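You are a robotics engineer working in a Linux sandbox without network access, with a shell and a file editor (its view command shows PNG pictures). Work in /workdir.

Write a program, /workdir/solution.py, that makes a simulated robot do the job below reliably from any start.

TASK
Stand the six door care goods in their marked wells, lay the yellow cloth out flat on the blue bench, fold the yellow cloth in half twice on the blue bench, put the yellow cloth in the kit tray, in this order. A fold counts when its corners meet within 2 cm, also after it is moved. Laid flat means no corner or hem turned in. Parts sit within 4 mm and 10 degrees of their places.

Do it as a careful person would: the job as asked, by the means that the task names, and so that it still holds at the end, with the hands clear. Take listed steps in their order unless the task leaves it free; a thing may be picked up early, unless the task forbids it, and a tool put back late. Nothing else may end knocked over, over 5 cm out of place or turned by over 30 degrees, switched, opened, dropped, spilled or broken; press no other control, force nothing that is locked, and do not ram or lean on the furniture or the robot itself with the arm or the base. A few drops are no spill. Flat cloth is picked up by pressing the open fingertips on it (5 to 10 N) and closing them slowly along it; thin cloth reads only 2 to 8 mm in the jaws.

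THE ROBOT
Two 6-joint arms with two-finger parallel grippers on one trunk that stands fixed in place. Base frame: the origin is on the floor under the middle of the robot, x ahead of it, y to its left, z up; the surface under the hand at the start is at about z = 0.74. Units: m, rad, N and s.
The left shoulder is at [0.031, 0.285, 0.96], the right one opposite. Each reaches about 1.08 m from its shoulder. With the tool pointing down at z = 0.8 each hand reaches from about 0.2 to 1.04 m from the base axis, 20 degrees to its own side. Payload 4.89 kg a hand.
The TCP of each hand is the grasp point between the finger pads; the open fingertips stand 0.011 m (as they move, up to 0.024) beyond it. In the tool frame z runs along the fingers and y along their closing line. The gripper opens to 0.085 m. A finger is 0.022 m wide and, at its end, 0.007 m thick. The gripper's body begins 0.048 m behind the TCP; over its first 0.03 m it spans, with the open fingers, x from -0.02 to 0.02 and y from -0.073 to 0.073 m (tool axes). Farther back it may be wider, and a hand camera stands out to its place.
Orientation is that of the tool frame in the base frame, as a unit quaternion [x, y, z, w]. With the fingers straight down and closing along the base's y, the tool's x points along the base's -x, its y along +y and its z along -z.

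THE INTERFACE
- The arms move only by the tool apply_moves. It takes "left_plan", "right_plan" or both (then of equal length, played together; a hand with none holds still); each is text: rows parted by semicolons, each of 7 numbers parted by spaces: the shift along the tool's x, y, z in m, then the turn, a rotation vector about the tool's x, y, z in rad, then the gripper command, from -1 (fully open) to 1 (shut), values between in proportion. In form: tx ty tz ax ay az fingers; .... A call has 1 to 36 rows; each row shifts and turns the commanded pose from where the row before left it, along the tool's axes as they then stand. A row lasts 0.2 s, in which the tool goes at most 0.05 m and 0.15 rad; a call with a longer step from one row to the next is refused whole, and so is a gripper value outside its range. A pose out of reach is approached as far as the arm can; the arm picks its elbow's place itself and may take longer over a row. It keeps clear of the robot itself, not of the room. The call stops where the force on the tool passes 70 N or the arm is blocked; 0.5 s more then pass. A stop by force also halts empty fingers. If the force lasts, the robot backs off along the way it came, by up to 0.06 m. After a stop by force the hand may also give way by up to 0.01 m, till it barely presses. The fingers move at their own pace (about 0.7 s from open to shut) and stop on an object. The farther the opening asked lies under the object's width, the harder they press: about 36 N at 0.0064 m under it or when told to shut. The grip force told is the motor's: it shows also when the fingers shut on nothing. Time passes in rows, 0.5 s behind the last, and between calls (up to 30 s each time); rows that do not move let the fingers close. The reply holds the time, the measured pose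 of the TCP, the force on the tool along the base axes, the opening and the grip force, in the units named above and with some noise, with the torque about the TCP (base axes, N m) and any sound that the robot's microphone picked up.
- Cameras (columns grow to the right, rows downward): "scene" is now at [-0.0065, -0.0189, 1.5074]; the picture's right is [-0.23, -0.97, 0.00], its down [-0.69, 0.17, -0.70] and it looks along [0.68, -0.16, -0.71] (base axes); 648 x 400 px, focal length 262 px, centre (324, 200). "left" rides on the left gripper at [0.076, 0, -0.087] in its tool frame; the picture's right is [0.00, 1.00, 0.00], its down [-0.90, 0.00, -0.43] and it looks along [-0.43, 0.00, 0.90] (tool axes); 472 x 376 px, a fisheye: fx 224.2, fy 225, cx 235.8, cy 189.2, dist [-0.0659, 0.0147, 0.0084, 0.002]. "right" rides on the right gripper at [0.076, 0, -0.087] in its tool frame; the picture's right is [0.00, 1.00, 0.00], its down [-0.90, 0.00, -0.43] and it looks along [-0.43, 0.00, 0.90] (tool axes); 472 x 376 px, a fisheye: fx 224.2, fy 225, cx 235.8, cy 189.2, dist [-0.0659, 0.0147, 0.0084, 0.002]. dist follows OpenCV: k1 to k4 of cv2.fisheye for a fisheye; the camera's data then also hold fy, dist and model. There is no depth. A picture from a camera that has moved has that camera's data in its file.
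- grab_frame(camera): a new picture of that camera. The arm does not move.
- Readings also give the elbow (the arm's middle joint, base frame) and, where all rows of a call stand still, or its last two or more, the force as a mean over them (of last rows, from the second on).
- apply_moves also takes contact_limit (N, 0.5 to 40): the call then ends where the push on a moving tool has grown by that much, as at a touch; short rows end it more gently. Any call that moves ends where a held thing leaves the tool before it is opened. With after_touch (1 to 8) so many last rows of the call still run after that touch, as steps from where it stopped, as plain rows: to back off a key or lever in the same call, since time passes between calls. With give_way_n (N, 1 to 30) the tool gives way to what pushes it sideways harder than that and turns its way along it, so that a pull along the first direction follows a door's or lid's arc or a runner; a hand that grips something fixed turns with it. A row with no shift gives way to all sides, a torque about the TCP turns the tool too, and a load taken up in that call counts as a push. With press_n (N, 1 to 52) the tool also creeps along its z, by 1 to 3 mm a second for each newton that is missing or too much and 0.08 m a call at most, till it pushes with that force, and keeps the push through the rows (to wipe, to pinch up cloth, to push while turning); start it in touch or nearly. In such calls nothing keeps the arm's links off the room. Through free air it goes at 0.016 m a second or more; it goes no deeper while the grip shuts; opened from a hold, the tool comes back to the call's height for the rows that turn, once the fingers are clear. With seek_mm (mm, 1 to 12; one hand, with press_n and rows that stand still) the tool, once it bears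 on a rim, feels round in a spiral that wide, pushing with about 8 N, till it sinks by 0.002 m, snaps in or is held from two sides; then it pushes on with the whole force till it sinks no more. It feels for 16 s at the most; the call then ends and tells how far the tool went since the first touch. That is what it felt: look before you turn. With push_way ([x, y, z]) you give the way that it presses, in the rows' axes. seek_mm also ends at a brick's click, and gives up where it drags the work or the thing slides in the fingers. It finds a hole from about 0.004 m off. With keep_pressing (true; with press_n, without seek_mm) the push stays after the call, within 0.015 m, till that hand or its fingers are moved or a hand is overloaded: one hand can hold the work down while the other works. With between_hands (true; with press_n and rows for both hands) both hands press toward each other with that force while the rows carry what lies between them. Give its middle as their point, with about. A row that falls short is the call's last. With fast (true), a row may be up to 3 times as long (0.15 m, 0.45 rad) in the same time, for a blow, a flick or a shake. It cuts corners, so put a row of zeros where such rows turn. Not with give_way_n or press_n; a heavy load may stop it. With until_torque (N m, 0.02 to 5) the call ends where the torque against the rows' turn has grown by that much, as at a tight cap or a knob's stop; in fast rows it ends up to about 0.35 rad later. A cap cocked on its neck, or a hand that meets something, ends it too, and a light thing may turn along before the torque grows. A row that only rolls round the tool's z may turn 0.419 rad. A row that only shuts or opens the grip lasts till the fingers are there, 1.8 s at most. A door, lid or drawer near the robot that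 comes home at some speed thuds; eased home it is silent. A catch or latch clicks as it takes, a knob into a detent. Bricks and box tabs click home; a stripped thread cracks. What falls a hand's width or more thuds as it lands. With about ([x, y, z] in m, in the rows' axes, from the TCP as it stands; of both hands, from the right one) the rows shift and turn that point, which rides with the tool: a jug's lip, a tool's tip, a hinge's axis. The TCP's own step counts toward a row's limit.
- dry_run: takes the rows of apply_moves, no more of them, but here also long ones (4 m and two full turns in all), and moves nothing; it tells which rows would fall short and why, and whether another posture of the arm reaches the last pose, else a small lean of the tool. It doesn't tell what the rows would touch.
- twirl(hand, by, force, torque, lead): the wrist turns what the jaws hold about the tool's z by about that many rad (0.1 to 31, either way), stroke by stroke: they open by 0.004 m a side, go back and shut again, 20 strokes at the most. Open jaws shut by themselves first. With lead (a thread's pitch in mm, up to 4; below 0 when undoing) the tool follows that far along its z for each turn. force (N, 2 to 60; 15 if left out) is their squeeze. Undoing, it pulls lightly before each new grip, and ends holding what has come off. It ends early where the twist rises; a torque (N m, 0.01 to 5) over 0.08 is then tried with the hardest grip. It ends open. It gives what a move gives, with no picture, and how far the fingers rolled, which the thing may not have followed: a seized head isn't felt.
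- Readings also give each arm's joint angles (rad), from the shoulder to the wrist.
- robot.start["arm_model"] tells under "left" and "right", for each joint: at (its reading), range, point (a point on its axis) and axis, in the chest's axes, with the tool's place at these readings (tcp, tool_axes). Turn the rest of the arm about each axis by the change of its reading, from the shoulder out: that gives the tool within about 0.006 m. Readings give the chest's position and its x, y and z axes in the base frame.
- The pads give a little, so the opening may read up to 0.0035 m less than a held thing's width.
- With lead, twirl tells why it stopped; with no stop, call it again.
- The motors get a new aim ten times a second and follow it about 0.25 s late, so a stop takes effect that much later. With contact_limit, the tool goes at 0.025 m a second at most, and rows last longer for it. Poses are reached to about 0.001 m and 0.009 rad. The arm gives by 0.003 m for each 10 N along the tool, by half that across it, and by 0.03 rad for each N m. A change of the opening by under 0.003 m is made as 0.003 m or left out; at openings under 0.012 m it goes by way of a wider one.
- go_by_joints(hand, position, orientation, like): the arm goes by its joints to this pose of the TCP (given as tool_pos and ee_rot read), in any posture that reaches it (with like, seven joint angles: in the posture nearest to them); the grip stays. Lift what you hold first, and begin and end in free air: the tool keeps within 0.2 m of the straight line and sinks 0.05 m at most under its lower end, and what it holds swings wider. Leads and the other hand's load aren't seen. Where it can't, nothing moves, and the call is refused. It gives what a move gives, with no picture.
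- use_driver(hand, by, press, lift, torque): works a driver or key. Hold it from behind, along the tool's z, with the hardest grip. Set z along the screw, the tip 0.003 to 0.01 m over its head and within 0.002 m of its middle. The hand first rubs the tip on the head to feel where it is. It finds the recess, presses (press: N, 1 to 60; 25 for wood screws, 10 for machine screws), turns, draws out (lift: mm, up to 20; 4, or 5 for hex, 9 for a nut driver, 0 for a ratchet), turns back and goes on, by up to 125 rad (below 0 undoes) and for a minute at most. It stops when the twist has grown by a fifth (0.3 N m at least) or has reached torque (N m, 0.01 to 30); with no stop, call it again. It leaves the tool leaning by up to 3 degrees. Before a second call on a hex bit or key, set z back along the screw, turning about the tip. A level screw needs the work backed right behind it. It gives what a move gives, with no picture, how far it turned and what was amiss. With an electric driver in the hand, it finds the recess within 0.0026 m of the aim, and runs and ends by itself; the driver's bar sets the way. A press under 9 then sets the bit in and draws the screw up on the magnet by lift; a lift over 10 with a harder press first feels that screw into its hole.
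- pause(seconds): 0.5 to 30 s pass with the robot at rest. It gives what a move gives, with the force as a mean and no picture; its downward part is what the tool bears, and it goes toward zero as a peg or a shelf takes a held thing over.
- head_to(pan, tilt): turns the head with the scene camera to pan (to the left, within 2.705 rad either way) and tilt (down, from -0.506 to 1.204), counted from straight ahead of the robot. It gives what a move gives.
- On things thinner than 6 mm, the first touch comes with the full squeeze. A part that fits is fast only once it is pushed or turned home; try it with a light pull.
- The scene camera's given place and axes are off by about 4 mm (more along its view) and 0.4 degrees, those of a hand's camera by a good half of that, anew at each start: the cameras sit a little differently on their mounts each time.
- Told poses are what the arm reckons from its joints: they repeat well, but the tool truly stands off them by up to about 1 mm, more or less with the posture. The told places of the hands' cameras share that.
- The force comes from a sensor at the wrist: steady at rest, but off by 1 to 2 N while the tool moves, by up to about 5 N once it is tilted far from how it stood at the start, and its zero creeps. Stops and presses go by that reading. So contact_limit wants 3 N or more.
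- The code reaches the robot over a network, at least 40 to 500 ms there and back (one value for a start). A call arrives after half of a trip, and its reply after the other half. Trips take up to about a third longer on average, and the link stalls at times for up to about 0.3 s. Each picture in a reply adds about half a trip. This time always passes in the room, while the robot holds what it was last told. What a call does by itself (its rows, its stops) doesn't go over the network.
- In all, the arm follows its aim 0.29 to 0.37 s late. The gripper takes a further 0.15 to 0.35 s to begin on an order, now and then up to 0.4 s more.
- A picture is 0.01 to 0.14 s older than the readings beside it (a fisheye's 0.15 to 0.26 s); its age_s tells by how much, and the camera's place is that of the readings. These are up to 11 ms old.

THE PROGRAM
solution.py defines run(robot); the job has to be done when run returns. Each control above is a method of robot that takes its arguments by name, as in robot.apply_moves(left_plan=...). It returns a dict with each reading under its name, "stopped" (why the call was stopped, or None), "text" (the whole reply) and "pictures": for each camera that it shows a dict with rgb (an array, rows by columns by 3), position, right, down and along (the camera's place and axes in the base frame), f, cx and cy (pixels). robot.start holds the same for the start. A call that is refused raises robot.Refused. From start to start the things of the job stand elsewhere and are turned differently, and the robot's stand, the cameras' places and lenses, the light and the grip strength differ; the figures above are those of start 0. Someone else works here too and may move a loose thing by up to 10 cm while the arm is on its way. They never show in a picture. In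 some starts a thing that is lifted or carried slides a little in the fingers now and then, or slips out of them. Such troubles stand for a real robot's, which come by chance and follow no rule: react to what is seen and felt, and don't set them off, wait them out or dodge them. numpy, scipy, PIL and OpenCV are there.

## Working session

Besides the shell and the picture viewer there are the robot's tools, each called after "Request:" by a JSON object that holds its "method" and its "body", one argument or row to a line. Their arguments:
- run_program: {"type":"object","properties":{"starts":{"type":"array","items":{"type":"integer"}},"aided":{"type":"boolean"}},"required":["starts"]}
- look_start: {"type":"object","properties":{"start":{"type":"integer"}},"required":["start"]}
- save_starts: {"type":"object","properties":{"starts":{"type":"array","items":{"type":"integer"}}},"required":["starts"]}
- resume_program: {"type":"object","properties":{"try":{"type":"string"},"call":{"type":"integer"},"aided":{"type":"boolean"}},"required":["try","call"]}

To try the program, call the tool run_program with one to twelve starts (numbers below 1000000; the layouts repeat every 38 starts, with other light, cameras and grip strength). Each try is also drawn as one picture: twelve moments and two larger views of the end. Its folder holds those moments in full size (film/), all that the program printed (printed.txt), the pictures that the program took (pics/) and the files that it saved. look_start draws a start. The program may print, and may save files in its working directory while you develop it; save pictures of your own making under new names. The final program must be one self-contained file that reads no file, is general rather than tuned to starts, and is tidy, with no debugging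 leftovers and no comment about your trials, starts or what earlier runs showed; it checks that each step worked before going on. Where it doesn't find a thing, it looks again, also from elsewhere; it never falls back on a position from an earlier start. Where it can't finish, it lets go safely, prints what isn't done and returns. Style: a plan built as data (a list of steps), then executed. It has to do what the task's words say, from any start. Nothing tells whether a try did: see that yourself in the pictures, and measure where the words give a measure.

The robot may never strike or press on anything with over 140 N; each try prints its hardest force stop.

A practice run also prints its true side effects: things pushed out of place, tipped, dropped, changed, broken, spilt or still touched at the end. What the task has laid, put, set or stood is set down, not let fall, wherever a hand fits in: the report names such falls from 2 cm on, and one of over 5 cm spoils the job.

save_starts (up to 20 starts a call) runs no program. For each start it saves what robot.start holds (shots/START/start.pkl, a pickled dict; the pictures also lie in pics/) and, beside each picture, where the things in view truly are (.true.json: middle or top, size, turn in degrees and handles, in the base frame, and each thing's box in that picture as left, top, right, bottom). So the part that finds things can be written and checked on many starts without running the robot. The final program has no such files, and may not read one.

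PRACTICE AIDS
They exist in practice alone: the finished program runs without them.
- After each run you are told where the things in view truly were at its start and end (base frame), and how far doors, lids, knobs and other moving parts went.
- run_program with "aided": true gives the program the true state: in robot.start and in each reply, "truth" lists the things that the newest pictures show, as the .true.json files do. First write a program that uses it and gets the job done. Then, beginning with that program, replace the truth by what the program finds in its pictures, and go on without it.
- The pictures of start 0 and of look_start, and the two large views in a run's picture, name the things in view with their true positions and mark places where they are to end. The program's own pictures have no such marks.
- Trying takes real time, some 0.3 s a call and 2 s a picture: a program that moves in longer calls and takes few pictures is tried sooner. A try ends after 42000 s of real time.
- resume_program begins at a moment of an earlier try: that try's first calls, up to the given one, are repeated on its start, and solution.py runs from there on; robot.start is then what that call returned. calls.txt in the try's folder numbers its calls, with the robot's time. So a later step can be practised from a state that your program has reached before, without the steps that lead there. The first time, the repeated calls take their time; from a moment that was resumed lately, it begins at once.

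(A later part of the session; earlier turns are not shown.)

View /workdir/pics/m.png

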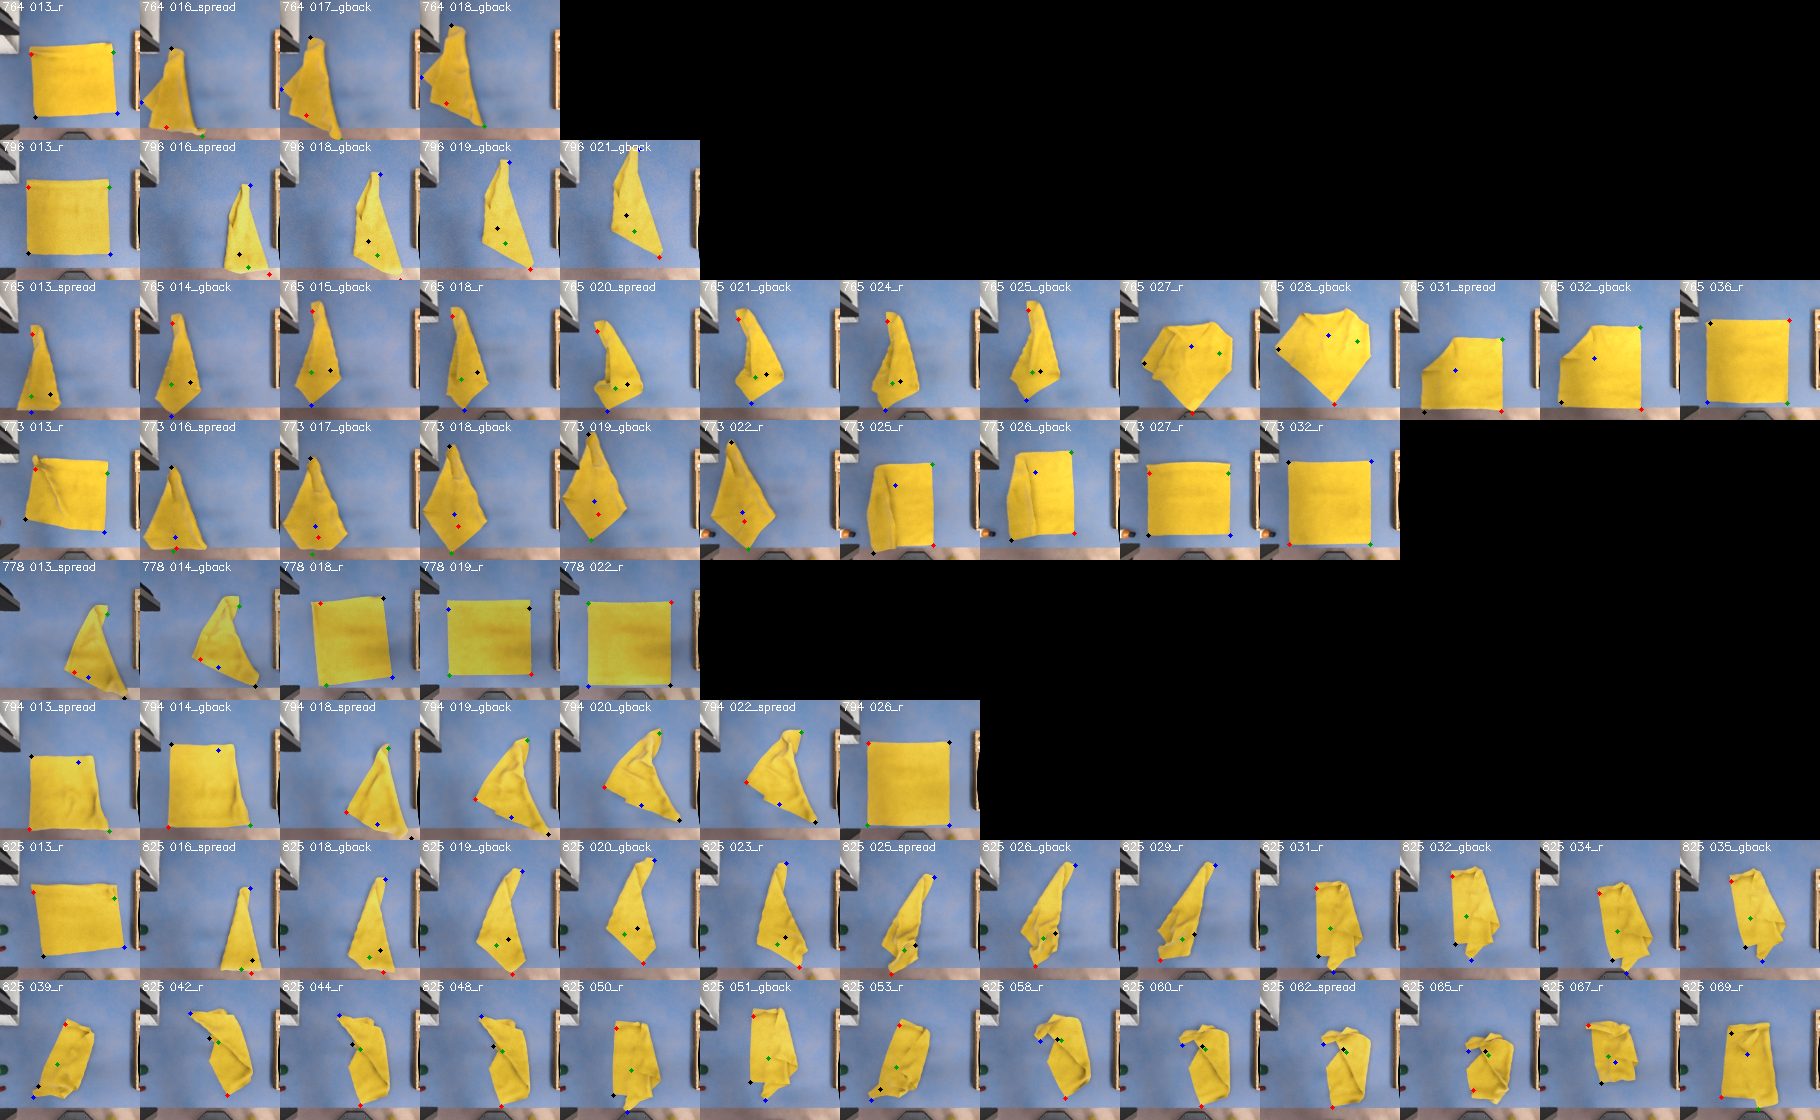

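```bash
cd /workdir; ls; wc -l src/*
```

```text
__pycache__
build.sh
dev
final.sh
pics
runs
shots
solution.py
src
start0
summ.py
   92 src/a_view.py
  110 src/b_rig.py
  245 src/c_find.py
  404 src/d_goods.py
  564 src/e_cloth.py
   66 src/f_plan.py
 1481 total
```

```bash
cd /workdir; cat src/e_cloth.py
```

```text
CLOTH_SIDE = 0.292
FOLDED = {"wide": (0.5, 1), "long": (1, 0.5), "quarter": (0.5, 0.5)}    # depth and width, in sides
FULL_BITE = {1: 0.001, 2: 0.0017, 4: 0.00255}   # the least that the jaws read where they hold so many layers well
HEM = FRONT + 0.014     # where a fold's hems come to lie
SIDEWAYS = 1.15     # the lean at which the jaws take an edge
OVER_THE_EDGE = (0.565, 0.33, 0), (0.565, 0.20, 0), (0.70, 0.08, 0)


class Outline:
    """The cloth's silhouette on a level plane."""
    STEP = 0.001

    def __init__(self, view, z, window=(0.53, 1.09, -0.66, 0.40), least=0.004, beside=None):
        points = grid(*window, z, self.STEP)
        rgb = cv2.GaussianBlur(view.sample(points), (0, 0), 1.0)
        yellow = is_yellow(rgb) | (view.sample(points, view.pale_yellow) > 0.5) & (points[..., 0] > FRONT + 0.004)
        if beside:
            yellow &= ~ndimage.binary_dilation(beside.ground(points) > BENCH, iterations=15)
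        labels, count = ndimage.label(ndimage.binary_closing(ndimage.binary_opening(yellow, iterations=2), iterations=4))
        if not count:
            raise Trouble("the cloth is not in view")
        core = labels == 1 + np.argmax(np.bincount(labels.ravel())[1:])
        inner, outer = ndimage.binary_erosion(core, iterations=3), ~ndimage.binary_dilation(core, iterations=8)
        tint = rgb @ [0.5, 0.5, -1]
        halfway = sum(tint[tuple(ndimage.distance_transform_edt(~zone, return_distances=False, return_indices=True))]
                      for zone in (inner, outer)) / 2
        mask = ndimage.binary_fill_holes(ndimage.binary_dilation(inner, iterations=8, mask=tint > halfway))
        self.inside, self.depths = points[mask][:, :2], ndimage.distance_transform_edt(mask)[mask] * self.STEP
        self.area = len(self.inside) * self.STEP ** 2 / CLOTH_SIDE ** 2
        if self.area < least:
            raise Trouble("the cloth is not in view")
        self.middle = self.inside.mean(0)
        rim = max(cv2.findContours(mask.astype(np.uint8), cv2.RETR_EXTERNAL, cv2.CHAIN_APPROX_NONE)[0], key=len)[:, 0]
        self.rim = points[rim[:, 1], rim[:, 0], :2]
        self.fit_sides()

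    def fit_sides(self):
        """Corners run near left, far left, far right, near right; side k goes from corner k to the next."""
        self.tips = np.array([self.rim[np.argmax(self.rim @ way)] for way in ((-1, 1), (1, 1), (1, -1), (-1, -1))])
        lines, self.waves = [], []
        for k in range(4):
            a, b = self.tips[k], self.tips[(k + 1) % 4]
            along = (self.rim - a) @ (b - a) / max((b - a) @ (b - a), 1e-9)
            out = across(unit(b - a + 1e-9))
            edge = self.rim[(abs(along - 0.5) < 0.42) & ((self.rim - self.middle) @ out > 0)]
            edge = edge if len(edge) > 5 else np.array([a, b])
            line = cv2.fitLine(np.float32(edge * 1000), cv2.DIST_HUBER, 2, 0.01, 0.01).ravel().astype(float)
            normal = across(line[:2])
            lines.append((normal, normal @ line[2:] / 1000))
            self.waves.append(np.abs(edge @ normal - lines[-1][1]).max())
        self.corners = np.array([np.linalg.lstsq([lines[k - 1][0], lines[k][0]], [lines[k - 1][1], lines[k][1]], rcond=None)[0]
                                 for k in range(4)])
        self.lengths = np.linalg.norm(np.roll(self.corners, -1, 0) - self.corners, axis=1)
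        self.blunt = np.array([np.linalg.norm(self.rim - c, axis=1).min() for c in self.corners])

    def shape(self, slack=1.0):
        if self.area > 1 - 0.015 * slack and self.lengths.min() > CLOTH_SIDE - 0.008 * slack and self.blunt.max() < 0.015:
            return "flat"
        for name, sides in FOLDED.items():
            if np.allclose(self.lengths / CLOTH_SIDE, 2 * sides, atol=0.1) and self.blunt.max() < 0.02 and max(self.waves) < 0.015:
                return name
        return "loose"

    def is_heap(self):
        return self.area < 0.42 or np.linalg.norm(self.tips[0] - self.tips[3]) < 0.15

    def is_pack(self):
        """Whether it lies in flat layers, which slide as one where they are dragged."""
        return self.area * CLOTH_SIDE ** 2 > 0.84 * np.prod(cv2.minAreaRect(np.float32(self.rim))[1])

    def has_side_turned_in(self):
        return self.lengths[[0, 2]].min() > CLOTH_SIDE - 0.025 and self.lengths[[1, 3]].max() < CLOTH_SIDE - 0.015

    def near_corners(self):
        """Left and right. A flat cloth's are placed by its whole square, a sharp one by its sides, a ragged one by its tip."""
        if self.shape(1.5) == "flat":
            a, b, c, d = self.corners
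            half = unit(a + b - c - d + across(b + c - a - d)) * CLOTH_SIDE / 2
            return [self.corners.mean(0) + across(half) + s * half for s in (1, -1)]
        return [self.corners[k] if np.linalg.norm(self.corners[k] - self.tips[k]) < 0.006 else self.tips[k] for k in (0, 3)]

    def end_spots(self, inset):
        """Left and right: the outermost places of a heap's near end that lie this far inside it and clear of the leaflet."""
        x, y = self.inside.T
        inner = self.inside[(self.depths > inset) & (x < np.interp(y, (0, 0.08), (0.86, 0.79)))]
        way = unit(inner[inner[:, 0] < inner[:, 0].min() + 0.04].mean(0) - self.middle - 0.05 * X[:2])
        end = inner[inner @ way > (inner @ way).max() - 0.05]
        return np.array([end[np.argmax(end @ (way + 1.5 * side))] for side in (-across(way), across(way))])

    def far_spots(self):
        """Left and right: places well inside the far end of its broad part."""
        inner = self.inside[self.depths > 0.018]
        rows = [inner[abs(inner[:, 0] - x) < self.STEP / 2] for x in np.unique(inner[:, 0]) if FRONT + 0.02 < x < 0.846]
        row = [row for row in rows if len(row) > 0.7 * max(map(len, rows))][-7:][0]
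        return row[[np.argmax(row[:, 1]), np.argmin(row[:, 1])]]


def find_cloth(view, z, tray):
    """The cloth beside the tray, or else in it."""
    try:
        return Outline(view, z, least=0.08, beside=tray)
    except Trouble:
        return Outline(view, z, least=0.08)


def on_bench(spots, margin):
    return np.maximum(spots, (FRONT + margin, -np.inf))


def check_grip(rig, least=0.0006):
    if min(rig.width(h) for h in HANDS) < least:
        raise Trouble("a hand has missed the cloth or a layer of it")


class Pair:
    """Both hands side by side. xy is the middle between the fingertips, span runs from there to the left ones.

    height counts from the bench, lean points the fingers ahead, splay leans each wrist away from the other,
    turn swings the whole pair to the left, and alike puts both cameras on the left instead of outside.
    """

    def __init__(self, rig, left, right, **state):
        self.rig = rig
        self.bite = 0.0     # how far from the hem's edge the fingertips hold it
        span = (np.asarray(left) - right) / 2
        self.state = dict(xy=np.asarray(left) - span, span=span, height=0.13, lean=0.0, splay=(0.0, 0.0),
                          turn=0.0, alike=False, gap=0.0) | state

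    @staticmethod
    def pose(hand, xy, span, height, lean, splay, turn, alike, gap):
        line = at(heading(np.clip(np.arctan2(span[1], span[0]), 1.15, np.pi - 1.15) + turn))
        out = SIDE[hand] * line
        tilt = Rot.from_rotvec(-lean * line) * Rot.from_rotvec(np.cross(Z, out) * splay[hand == "right"])
        camera = line if alike else out
        R = tilt.as_matrix() @ np.column_stack([camera, np.cross(camera, Z), -Z])
        tips = at(xy, BENCH + height) + SIDE[hand] * Rot.from_euler("z", turn).apply(at(span))
        return tips - R[:, 2] * tip_reach(gap), R, gap

    def go(self, *stations, **options):
        ways = {h: [] for h in HANDS}
        for station in stations:
            self.state.update(station)
            for h in HANDS:
                ways[h].append(self.pose(h, **self.state))
        return self.rig.move(ways, **options)

    def follow(self, y, *stations, **options):
        """Stations given as (x, height, lean)."""
        self.go(*[dict(xy=(x, y), height=height, lean=lean) for x, height, lean in stations], **options)

    def set_gap(self, gap):
        self.rig.set_gap(HANDS, gap)
        self.state["gap"] = gap

    def squared(self, slack=0.001):
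        """The span that the hands have now, turned along y."""
        left, right = (p + R[:, 2] * tip_reach(0) for p, R in (self.rig.pose(h) for h in HANDS))
        return Y[:2] * (np.linalg.norm((left - right)[:2]) / 2 - slack)

    def pinch(self):
        """Presses the open fingertips on the cloth and closes them slowly."""
        self.go(dict(height=0.05), dict(height=0.01))
        self.rig.hold_still(HANDS, 4, press_n=7)
        self.rig.hold_still(HANDS, 4, gap=0.0, press_n=7)
        self.state["gap"] = 0.0
        for hand in HANDS:
            if self.rig.now[hand + "_grasp_force"] < 12:
                self.rig.set_gap([hand], self.rig.width(hand) + 0.004)
                self.rig.set_gap([hand], 0.0)
        check_grip(self.rig)

    def drag(self, left, right, height=0.002, rows=3):
        """Presses the shut fingertips on the cloth and slides them to these places."""
        self.go(dict(gap=0.0), dict(height=0.03))
        self.go(dict(height=height), speed=0.1)
        press = dict(press_n=4, push_way=(-self.rig.aim["right"][1][2]).round(3).tolist())
        self.rig.hold_still(HANDS, rows, **press)
        self.rig.move({h: [(self.rig.aim[h][0] + at(goal - self.state["xy"] - SIDE[h] * self.state["span"]),)]
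                       for h, goal in zip(HANDS, (left, right))}, speed=0.06, **press)
        self.go(dict(xy=(left + right) / 2, span=(left - right) / 2, height=0.05))

    def scoop(self, overhang, comb):
        """Lifts the hem that droops over the bench's edge with the lower fingers, on an arc, and shuts the jaws on it.
        Half shut, they first run outward along it by comb, which lays curled corners out."""
        y, span, face = self.state["xy"][1], self.state["span"], FRONT - 0.0025 - 0.011 * np.sin(max(self.state["splay"]))

        def lower_tip(back, height, gap=0.06):
            return dict(xy=(face - back + gap / 2 * np.cos(SIDEWAYS), y), height=height + gap / 2 * np.sin(SIDEWAYS),
                        span=span - comb * Y[:2], gap=gap, lean=SIDEWAYS)

        self.go(dict(xy=(FRONT - 0.03, y), height=0.13, lean=0.5, gap=0.06), lower_tip(0.045, 0.05), lower_tip(0.045, -0.034))
        for back in (0.0035, 0.007, 0.009):
            arc = max(back, min(overhang - 0.01, 0.008))
            self.go(lower_tip(0.02, -0.034), lower_tip(0, -0.034), speed=0.1)
            self.go(lower_tip(0, -0.02), lower_tip(arc, -0.006), lower_tip(arc, 0), lower_tip(back, 0.004), speed=0.05)
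            if DEV: PEEK("gup")
            self.go(lower_tip(back, 0.004, 0.014), rows=7)
            if comb:
                self.set_gap(0.007)
                self.go(dict(span=span), speed=0.02)
            self.set_gap(0.0)
            if max(self.rig.width(h) for h in HANDS) < 0.0065 or back > 0.008:
                break
            self.set_gap(0.06)
        self.bite = self.state["xy"][0] - FRONT + overhang - 0.002

    def stretch(self):
        """Pulls the held edge taut."""
        self.go(dict(span=(CLOTH_SIDE / 2 + 0.04) * Y[:2]), contact_limit=3)
        check_grip(self.rig)
        span = self.squared(0.003)
        self.state.update(span=span, splay=(0, 0) if span[1] > 0.1 else (0.25, 0.25))

    def loosen(self, gap):
        self.set_gap(max(gap, *(self.rig.width(h) + 0.008 for h in HANDS)))

    def slide_off(self, gap, outward):
        """Opens a little and slides the hands apart, off the cloth, so that their pulls on it cancel."""
        self.loosen(gap)
        self.go(dict(span=self.state["span"] + outward * Y[:2], height=self.state["height"] + 0.007), speed=0.06)

    def withdraw(self, gap=0.04):
        """Draws the fingers back along their length, opens them to this gap and lifts them."""
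        self.rig.move({h: [(self.rig.aim[h][0] - 0.05 * self.rig.aim[h][1][:, 2],)] for h in HANDS}, speed=0.12)
        self.set_gap(gap)
        self.rig.move({h: [(self.rig.aim[h][0] + 0.05 * Z,)] for h in HANDS})


def lies_in_tray(job):
    return np.linalg.norm(job.cloth.middle - job.tray.point(*Tray.BAY)[:2]) < 0.035


def survey(job, x=0.76, y=LANE, top=0.001, height=0.29):
    """Looks at the cloth from above this place, or from where it turns out to be, and notes its shape."""
    rig = job.rig
    for elsewhere in (LANE - 0.24, LANE + 0.08, LANE):
        rig.move({"left": [(np.array([0.60, LANE + 0.27, 0.96]), upright(-np.pi / 2), 0.05)],
                  "right": [(np.array([x, y, BENCH + height]), upright(np.pi / 2), OPEN)]})
        view = rig.look("right")
        with suppress(Trouble):
            job.cloth = find_cloth(view, BENCH + top, job.tray)
            if DEV: show(job.cloth)
            elsewhere = min(job.cloth.middle[1], LANE + 0.08)
            if abs(elsewhere - y) < 0.11:
                job.shape = job.shape if lies_in_tray(job) else job.cloth.shape(1 if job.attempt < 2 else 1.5)
                return job.cloth
        y = elsewhere
    raise Trouble("the cloth is not in view")


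def drag_back(job):
    """Drags a cloth that hangs over the bench's edge farther on to the bench, till its near edge shows."""
    for _ in range(4):
        if job.cloth.inside[:, 0].min() > FRONT - 0.002:
            return
        if DEV: tag("gback")
        pair = Pair(job.rig, *job.cloth.far_spots())
        xy, span = pair.state["xy"], max(pair.state["span"][1], 0.021) * Y[:2]
        pair.state.update(span=span, splay=(np.interp(span[1], (0.03, 0.06, 0.1, 0.11), (0.35, 0.22, 0.22, 0)),) * 2)
        pair.go(dict(xy=np.minimum(xy, (0.75, np.inf)), span=np.maximum(span, 0.09 * Y[:2])), dict(xy=xy, span=span))
        goal = xy + [0.045, np.clip(LANE - xy[1], 0, 0.04)]
        pair.drag(goal + span, goal - span, rows=7)
        survey(job, 0.7)
    raise Trouble("the cloth still hangs over the bench's edge")


def expect(job, shape):
    if job.shape != shape:
        raise Trouble(f"the cloth lies {job.shape}, not {shape}")


def pinch_and_draw(pair):
    """Pinches the cloth, pulls the pinches apart and draws the cloth over the bench's front edge."""
    pair.pinch()
    pair.go(dict(height=0.08), dict(xy=(0.68, LANE), height=0.33, span=pair.squared()), dict(turn=0.0))
    pair.stretch()
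    pair.follow(LANE, *OVER_THE_EDGE, (0.87, 0.04, 0.15), (0.87, 0.02, 0.15), speed=0.2)
    pair.loosen(0.03)
    pair.withdraw(OPEN)


def reach_over_heap(job, inset, gap):
    """Brings the hands over two places near a heap's end, with room left between the fingers."""
    above = np.clip(job.cloth.middle + [-0.04, 0.04], (0.62, -0.3), (0.82, 0.0))
    spots = survey(job, *above, top=0.012, height=0.24).end_spots(inset + 0.003 * (job.pulls % 3))
    pair = Pair(job.rig, *on_bench(spots, 0.02), splay=(0.35, 0.35), gap=gap)
    xy, span = pair.state["xy"], np.maximum(pair.state["span"] - 0.01 * Y[:2], (-np.inf, 0.021))
    pair.go(dict(xy=np.minimum(xy, (0.75, np.inf)), span=(span[1] + 0.07) * Y[:2]), dict(xy=xy, span=span))
    job.pulls += 1
    return pair


def pull_apart(job):
    """Drags the two sides of a heap's near end apart and toward the bench's front."""
    pair = reach_over_heap(job, 0.014, 0.0)
    x = max(FRONT + 0.06, pair.state["xy"][0] - 0.1)
    pair.drag(np.array([x, LANE + 0.115]), np.array([x, LANE - 0.115]), height=0.006, rows=7)
    job.ragged = True


def lift_heap(job):
    """Lets a heap that does not come apart fall open by its own weight."""
    pair = reach_over_heap(job, 0.014, 0.045)
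    pair.go(dict(span=np.maximum(pair.state["span"] + 0.007 * Y[:2], (-np.inf, 0.023))))
    pinch_and_draw(pair)


def draw_by_side(job):
    """Takes the cloth by its right side, so that hems turned in at the sides come to lie near and far."""
    far, front = job.cloth.corners[2:]
    line = unit(front - far)
    spots = front - 0.022 * line - 0.028 * across(line), far + 0.022 * line - 0.028 * across(line)
    pair = Pair(job.rig, *spots, splay=(0.15, 0.0), turn=np.pi / 2, alike=True, gap=0.045)
    pair.state["span"] = -across(pair.state["span"])
    pair.go(dict(xy=(0.72, LANE), height=0.2, turn=0.0), dict(xy=np.mean(spots, 0), height=0.13, turn=np.pi / 2))
    pinch_and_draw(pair)


def lane_for(half):
    """Where a cloth of this half width is worked on."""
    return LANE + max(0, CLOTH_SIDE / 2 - half) / 2


def take_near_edge(job, overhang, layers=1, alike=False):
    """Drags the near edge out over the bench's front edge and takes it there by its ends."""
    left, right = job.cloth.near_corners()
    overhang += 0.003 * (job.attempt % 3)
    half, line = np.linalg.norm(left - right) / 2, unit(left - right)
    inward, splay = -across(line) * (overhang + 0.016), 0.22 * (half < 0.105)
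    pair = Pair(job.rig, *on_bench([left + inward - 0.018 * line, right + inward + 0.018 * line], 0.01), splay=(splay, splay))
    y = np.clip(pair.state["xy"][1], lane_for(half) - 0.015, lane_for(half) + 0.015)
    pair.drag(*[np.array([FRONT + 0.014, y + s * (half - 0.018)]) for s in (1, -1)])
    if DEV: DEV("gdrag")
    pair.state.update(span=(half - 0.015) * Y[:2], alike=alike)
    pair.scoop(overhang, 0.014 * (layers == 1 and half > 0.12))
    if DEV: print("BITE", pair.bite, pair.state["xy"][0]); DEV("gbit")
    check_grip(job.rig, FULL_BITE[layers])
    return pair


def hang(pair, y):
    pair.follow(y, (0.60, 0.09, 0.9), (0.70, 0.33, 0.0))
    check_grip(pair.rig)


def lay_out(pair):
    """Lets go of the drawn cloth's far hem and wipes it down."""
    check_grip(pair.rig)
    pair.loosen(0.016)
    pair.follow(LANE, (0.908, 0.018, 0.25), speed=0.08)
    pair.go(dict(gap=0.04, height=0.04), dict(xy=(0.86, LANE), height=0.12))


def draw_out(job):
    """Hangs the cloth by its near corners and draws it back on to the bench over the front edge."""
    pair = take_near_edge(job, 0.022 if job.ragged else 0.014)
    job.ragged = False
    hang(pair, LANE)
    if pair.state["span"][1] < CLOTH_SIDE / 2 - 0.018:
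        pair.stretch()
    pair.follow(LANE, *OVER_THE_EDGE, (0.855, 0.07, 0.0), (0.875, 0.03, 0.05), speed=0.18)
    lay_out(pair)


def close_corners(job):
    """Looks at the near corners from straight above. Gives where they begin and how much the blunter one lacks."""
    left, right = job.cloth.near_corners()
    Pair(job.rig, left - 0.035 * Y[:2], right + 0.035 * Y[:2], height=0.11, gap=0.05).go({})
    ends, lacks = [], []
    for hand, k, (x, y) in zip(HANDS, (0, 3), (left, right)):
        window = x - 0.03, x + 0.075, *sorted((y + 0.03 * SIDE[hand], y - 0.075 * SIDE[hand]))
        part = Outline(job.rig.look(hand), BENCH + 0.001, window)
        ends.append(part.corners[k] + part.blunt[k] * unit(job.cloth.middle - part.corners[k]))
        lacks.append(part.blunt[k])
    if DEV: print("CLOSE", np.round(ends, 4).tolist(), np.round(lacks, 4))
    return ends, max(lacks)


def smooth_corners(job, ends):
    """Strokes the near corners outward, just clear of the cloth; a rise on the way turns a flap up and over."""
    def inside(distance, height):
        left, right = (end + distance * unit(job.cloth.middle - end) for end in ends)
        return dict(xy=(left + right) / 2, span=(left - right) / 2, height=height)

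    pair = Pair(job.rig, *ends)
    pair.go(inside(0.035, 0.08), inside(0.035, 0.03))
    pair.go(inside(0.035, 0.006), speed=0.05)
    pair.go(inside(0.018, 0.006), inside(0.01, 0.009), inside(0, 0.006), inside(-0.012, 0.003), speed=0.02)
    pair.go(inside(-0.012, 0.08))


def lies_flat(job):
    """Looks at the cloth, then closely at its near corners, and smooths them where they curl. A corner that
    three more draws have not opened is left as it is."""
    survey(job)
    drag_back(job)
    if job.shape != "flat":
        return False
    if DEV: tag("close")
    ends, lack = close_corners(job)
    if lack > 0.007:
        smooth_corners(job, ends)
        if DEV: tag("smoothed")
        survey(job)
        ends, lack = close_corners(job)
    sharp = lack < (0.007 if job.redraws else 0.0045) and job.cloth.blunt[1:3].max() < 0.007
    stuck = job.shape == "flat" and job.redraws > 2
    if not sharp:
        print("Not done well: a corner of the cloth stays turned in" if stuck else "a corner of the cloth is not flat yet")
    return stuck or job.shape == "flat" and sharp


def remedy(job):
    if job.cloth.is_heap():
        return lift_heap if job.cloth.is_pack() or job.pulls % 5 == 4 else pull_apart
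    return draw_by_side if job.cloth.has_side_turned_in() else draw_out


def spread(job):
    """Works on the cloth as its outline calls for, till it lies flat."""
    for _ in range(3):
        if lies_flat(job):
            return
        job.redraws += job.shape == "flat"
        if DEV: tag("g")
        if DEV: print('ACT', remedy(job).__name__)
        remedy(job)(job)
        if DEV: tag("r")
    if not lies_flat(job):
        raise Trouble("the cloth does not lie flat yet")


def draw_on(pair):
    """Hangs the cloth from the held hem and draws it just on to the bench."""
    y = lane_for(pair.state["span"][1] + 0.015)
    hang(pair, y)
    pair.follow(y, *OVER_THE_EDGE, (HEM + 0.2, 0.055, 0), speed=0.18)
    pair.follow(y, (HEM + CLOTH_SIDE - pair.bite - 0.015, 0.05, 0), speed=0.1)


def hem_margins(pair):
    """How far the drawn cloth's side edges stand out beyond the left and the right hand, just behind the fingers."""
    (x, y), margins = pair.state["xy"], []
    for hand in HANDS:
        grip, margin = y + SIDE[hand] * pair.state["span"][1], 0.018
        with suppress(Trouble):
            strip = Outline(pair.rig.look(hand), BENCH + 0.018, (x - 0.045, x - 0.025, grip - 0.07, grip + 0.07), 0.001)
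            margin = max(SIDE[hand] * (strip.inside[:, 1] - grip))
        margins.append(margin)
    if DEV: print("MARGINS", np.round(np.array(margins) * 1000, 1))
    return margins


def double_over(pair):
    """Brings the drawn cloth's held hem back over the other. Gives that one's ends."""
    rig, span, y = pair.rig, pair.state["span"][1], pair.state["xy"][1]
    pair.follow(y, (HEM + 0.216, 0.10, 0.2), (HEM + 0.146, 0.12, 0.45), (HEM + 0.05, 0.06, 1.05), speed=0.12)
    check_grip(rig)
    below = []
    for hand, corner in zip(HANDS, (0, 3)):
        due = tip = np.array([HEM, y + SIDE[hand] * (span + 0.015)])
        with suppress(Trouble):
            tip = Outline(rig.look(hand), BENCH, (HEM - 0.03, HEM + 0.08, due[1] - 0.05, due[1] + 0.05)).tips[corner]
        if DEV: print("BELOW", tip, "due", due)
        below.append(due + np.clip(tip - due, -0.025, 0.025))
    return np.array(below)


def lay_hem(pair, left, right):
    """Lays the held hem down between these places and lets go."""
    goal = (left + right) / 2 + pair.bite * X[:2]
    pair.go(dict(xy=goal + [0.015, 0], height=0.032, lean=1.1, span=unit(left - right) * pair.state["span"][1]),
            dict(xy=goal, height=0.021), speed=0.08)
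    pair.loosen(0.012)
    pair.withdraw()
    pair.go(dict(xy=(0.6, LANE), height=0.18, span=0.14 * Y[:2], lean=0.0, splay=(0, 0)))


def first_fold(job):
    """Folds the cloth in half. Where its hem sits askew in the jaws, it is laid out again, with the other hem near."""
    if DEV: tag("gf1")
    pair = take_near_edge(job, 0.017)
    draw_on(pair)
    left, right = hem_margins(pair)
    if min(left, right) < 0.0135 and job.attempt < 3:
        pair.follow(LANE, (0.875, 0.03, 0.05), speed=0.1)
        lay_out(pair)
        raise Trouble("the hem sits askew in the jaws")
    lay_hem(pair, *(double_over(pair) - [0.003, np.clip((left - right) / 2, -0.015, 0.015)]))
    if DEV: tag("fold1")
    survey(job, 0.66, top=0.003)
    expect(job, "wide")


def turn_lengthwise(job):
    """Lifts the once folded cloth by its paired corners and lays it down with a short side along the front edge."""
    if DEV: tag("gturn")
    pair = take_near_edge(job, 0.017, layers=2, alike=True)
    x, y = FRONT + pair.state["span"][1] + 0.02, LANE - 0.016
    pair.follow(pair.state["xy"][1], (0.60, 0.07, 0.9), (0.68, 0.18, 0.45), speed=0.18)
    pair.go(*[dict(xy=(x, y + 0.05 * k), turn=k * np.pi / 6) for k in (1, 2, 3)])
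    check_grip(job.rig)
    pair.go(*[dict(xy=(x, y + back), height=height, lean=lean)
              for back, height, lean in ((0.15, 0.14, 0.45), (0.11, 0.115, 0.45), (0.05, 0.065, 0.5), (0, 0.018, 0.6))], speed=0.12)
    check_grip(job.rig)
    pair.slide_off(0.014, 0.03)
    pair.go(dict(xy=(x, y - 0.012), height=0.045, lean=0.2), speed=0.08)
    pair.go(dict(xy=(x, y + 0.02), height=0.14, gap=0.04, span=0.145 * Y[:2]), dict(xy=(0.68, LANE), height=0.18, turn=0.0, lean=0.0))
    if DEV: tag("fold1t")
    survey(job, 0.66, top=0.003)
    expect(job, "long")


def second_fold(job):
    """Folds by the free corners, on the right. A lower half that is too wide shows that its layers have shifted."""
    if DEV: tag("gf2")
    pair = take_near_edge(job, 0.018, layers=2)
    draw_on(pair)
    left, right = double_over(pair)
    if left[1] - right[1] > CLOTH_SIDE / 2 + 0.005:
        print("Not done well: the cloth's layers have shifted, so its corners may not meet")
    lay_hem(pair, np.array([left[0], right[1] + CLOTH_SIDE / 2 - 0.002]), right)
    if DEV: tag("fold2")
    survey(job, 0.61, LANE + 0.04, top=0.004, height=0.2)
    expect(job, "quarter")


def stow(job):
    """Lifts the folded cloth by its corners and lays it in the tray's bay, the crease first."""
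    if lies_in_tray(job):
        return
    if DEV: tag("gstow")
    pair = take_near_edge(job, 0.021, layers=4)
    pair.follow(pair.state["xy"][1], (0.60, 0.07, 0.9), (0.68, 0.2, 0.8), speed=0.15)
    x, y, _ = job.tray.point(*Tray.BAY)
    pair.follow(y, (x + 0.02, 0.2, 0.8), (x + 0.1, 0.18, 0.8), speed=0.15)
    check_grip(job.rig)
    pair.follow(y, (x + 0.1, 0.15, 0.8), (x + 0.06, 0.115, 0.7), (x - 0.005, 0.06, 0.6), (x - 0.055, 0.022, 0.6), speed=0.12)
    pair.slide_off(0.016, 0.027)
    if DEV: DEV("gslid")
    pair.withdraw()
    pair.go(dict(xy=(0.66, y + 0.13), height=0.18, span=0.12 * Y[:2], lean=0.3, splay=(0.1, 0)))
    if DEV: tag("end")
    survey(job, x, y, top=0.016, height=0.2)
    if not lies_in_tray(job):
        raise Trouble("the cloth does not lie in the tray")


def regain_cloth(job):
    """After a mishap: a cloth that hangs from a hand is drawn on to the bench, and one that overhangs is dragged back."""
    rig = job.rig
    tips = [p + R[:, 2] * tip_reach(rig.gap[h]) for h in HANDS for p, R in [rig.pose(h)]]
    pair = Pair(rig, tips[0][:2], tips[1][:2], splay=(0.3, 0.3), alike=attitude(rig.pose("right")[1])[2] < np.pi / 4)
    if any(rig.gap[h] == 0 and rig.width(h) > 0.0006 and tip[2] > BENCH + 0.08 for h, tip in zip(HANDS, tips)):
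        pair.go(dict(xy=(0.70, LANE), height=0.33, span=np.clip(pair.squared(), 0, 0.14)))
        pair.follow(LANE, *OVER_THE_EDGE, (0.87, 0.02, 0.15))
    if min(rig.aim[h][0][2] for h in HANDS) < BENCH + 0.15:
        with suppress(Trouble):
            pair.loosen(0.03)
            pair.withdraw()
    survey(job, 0.7)
    drag_back(job)
```

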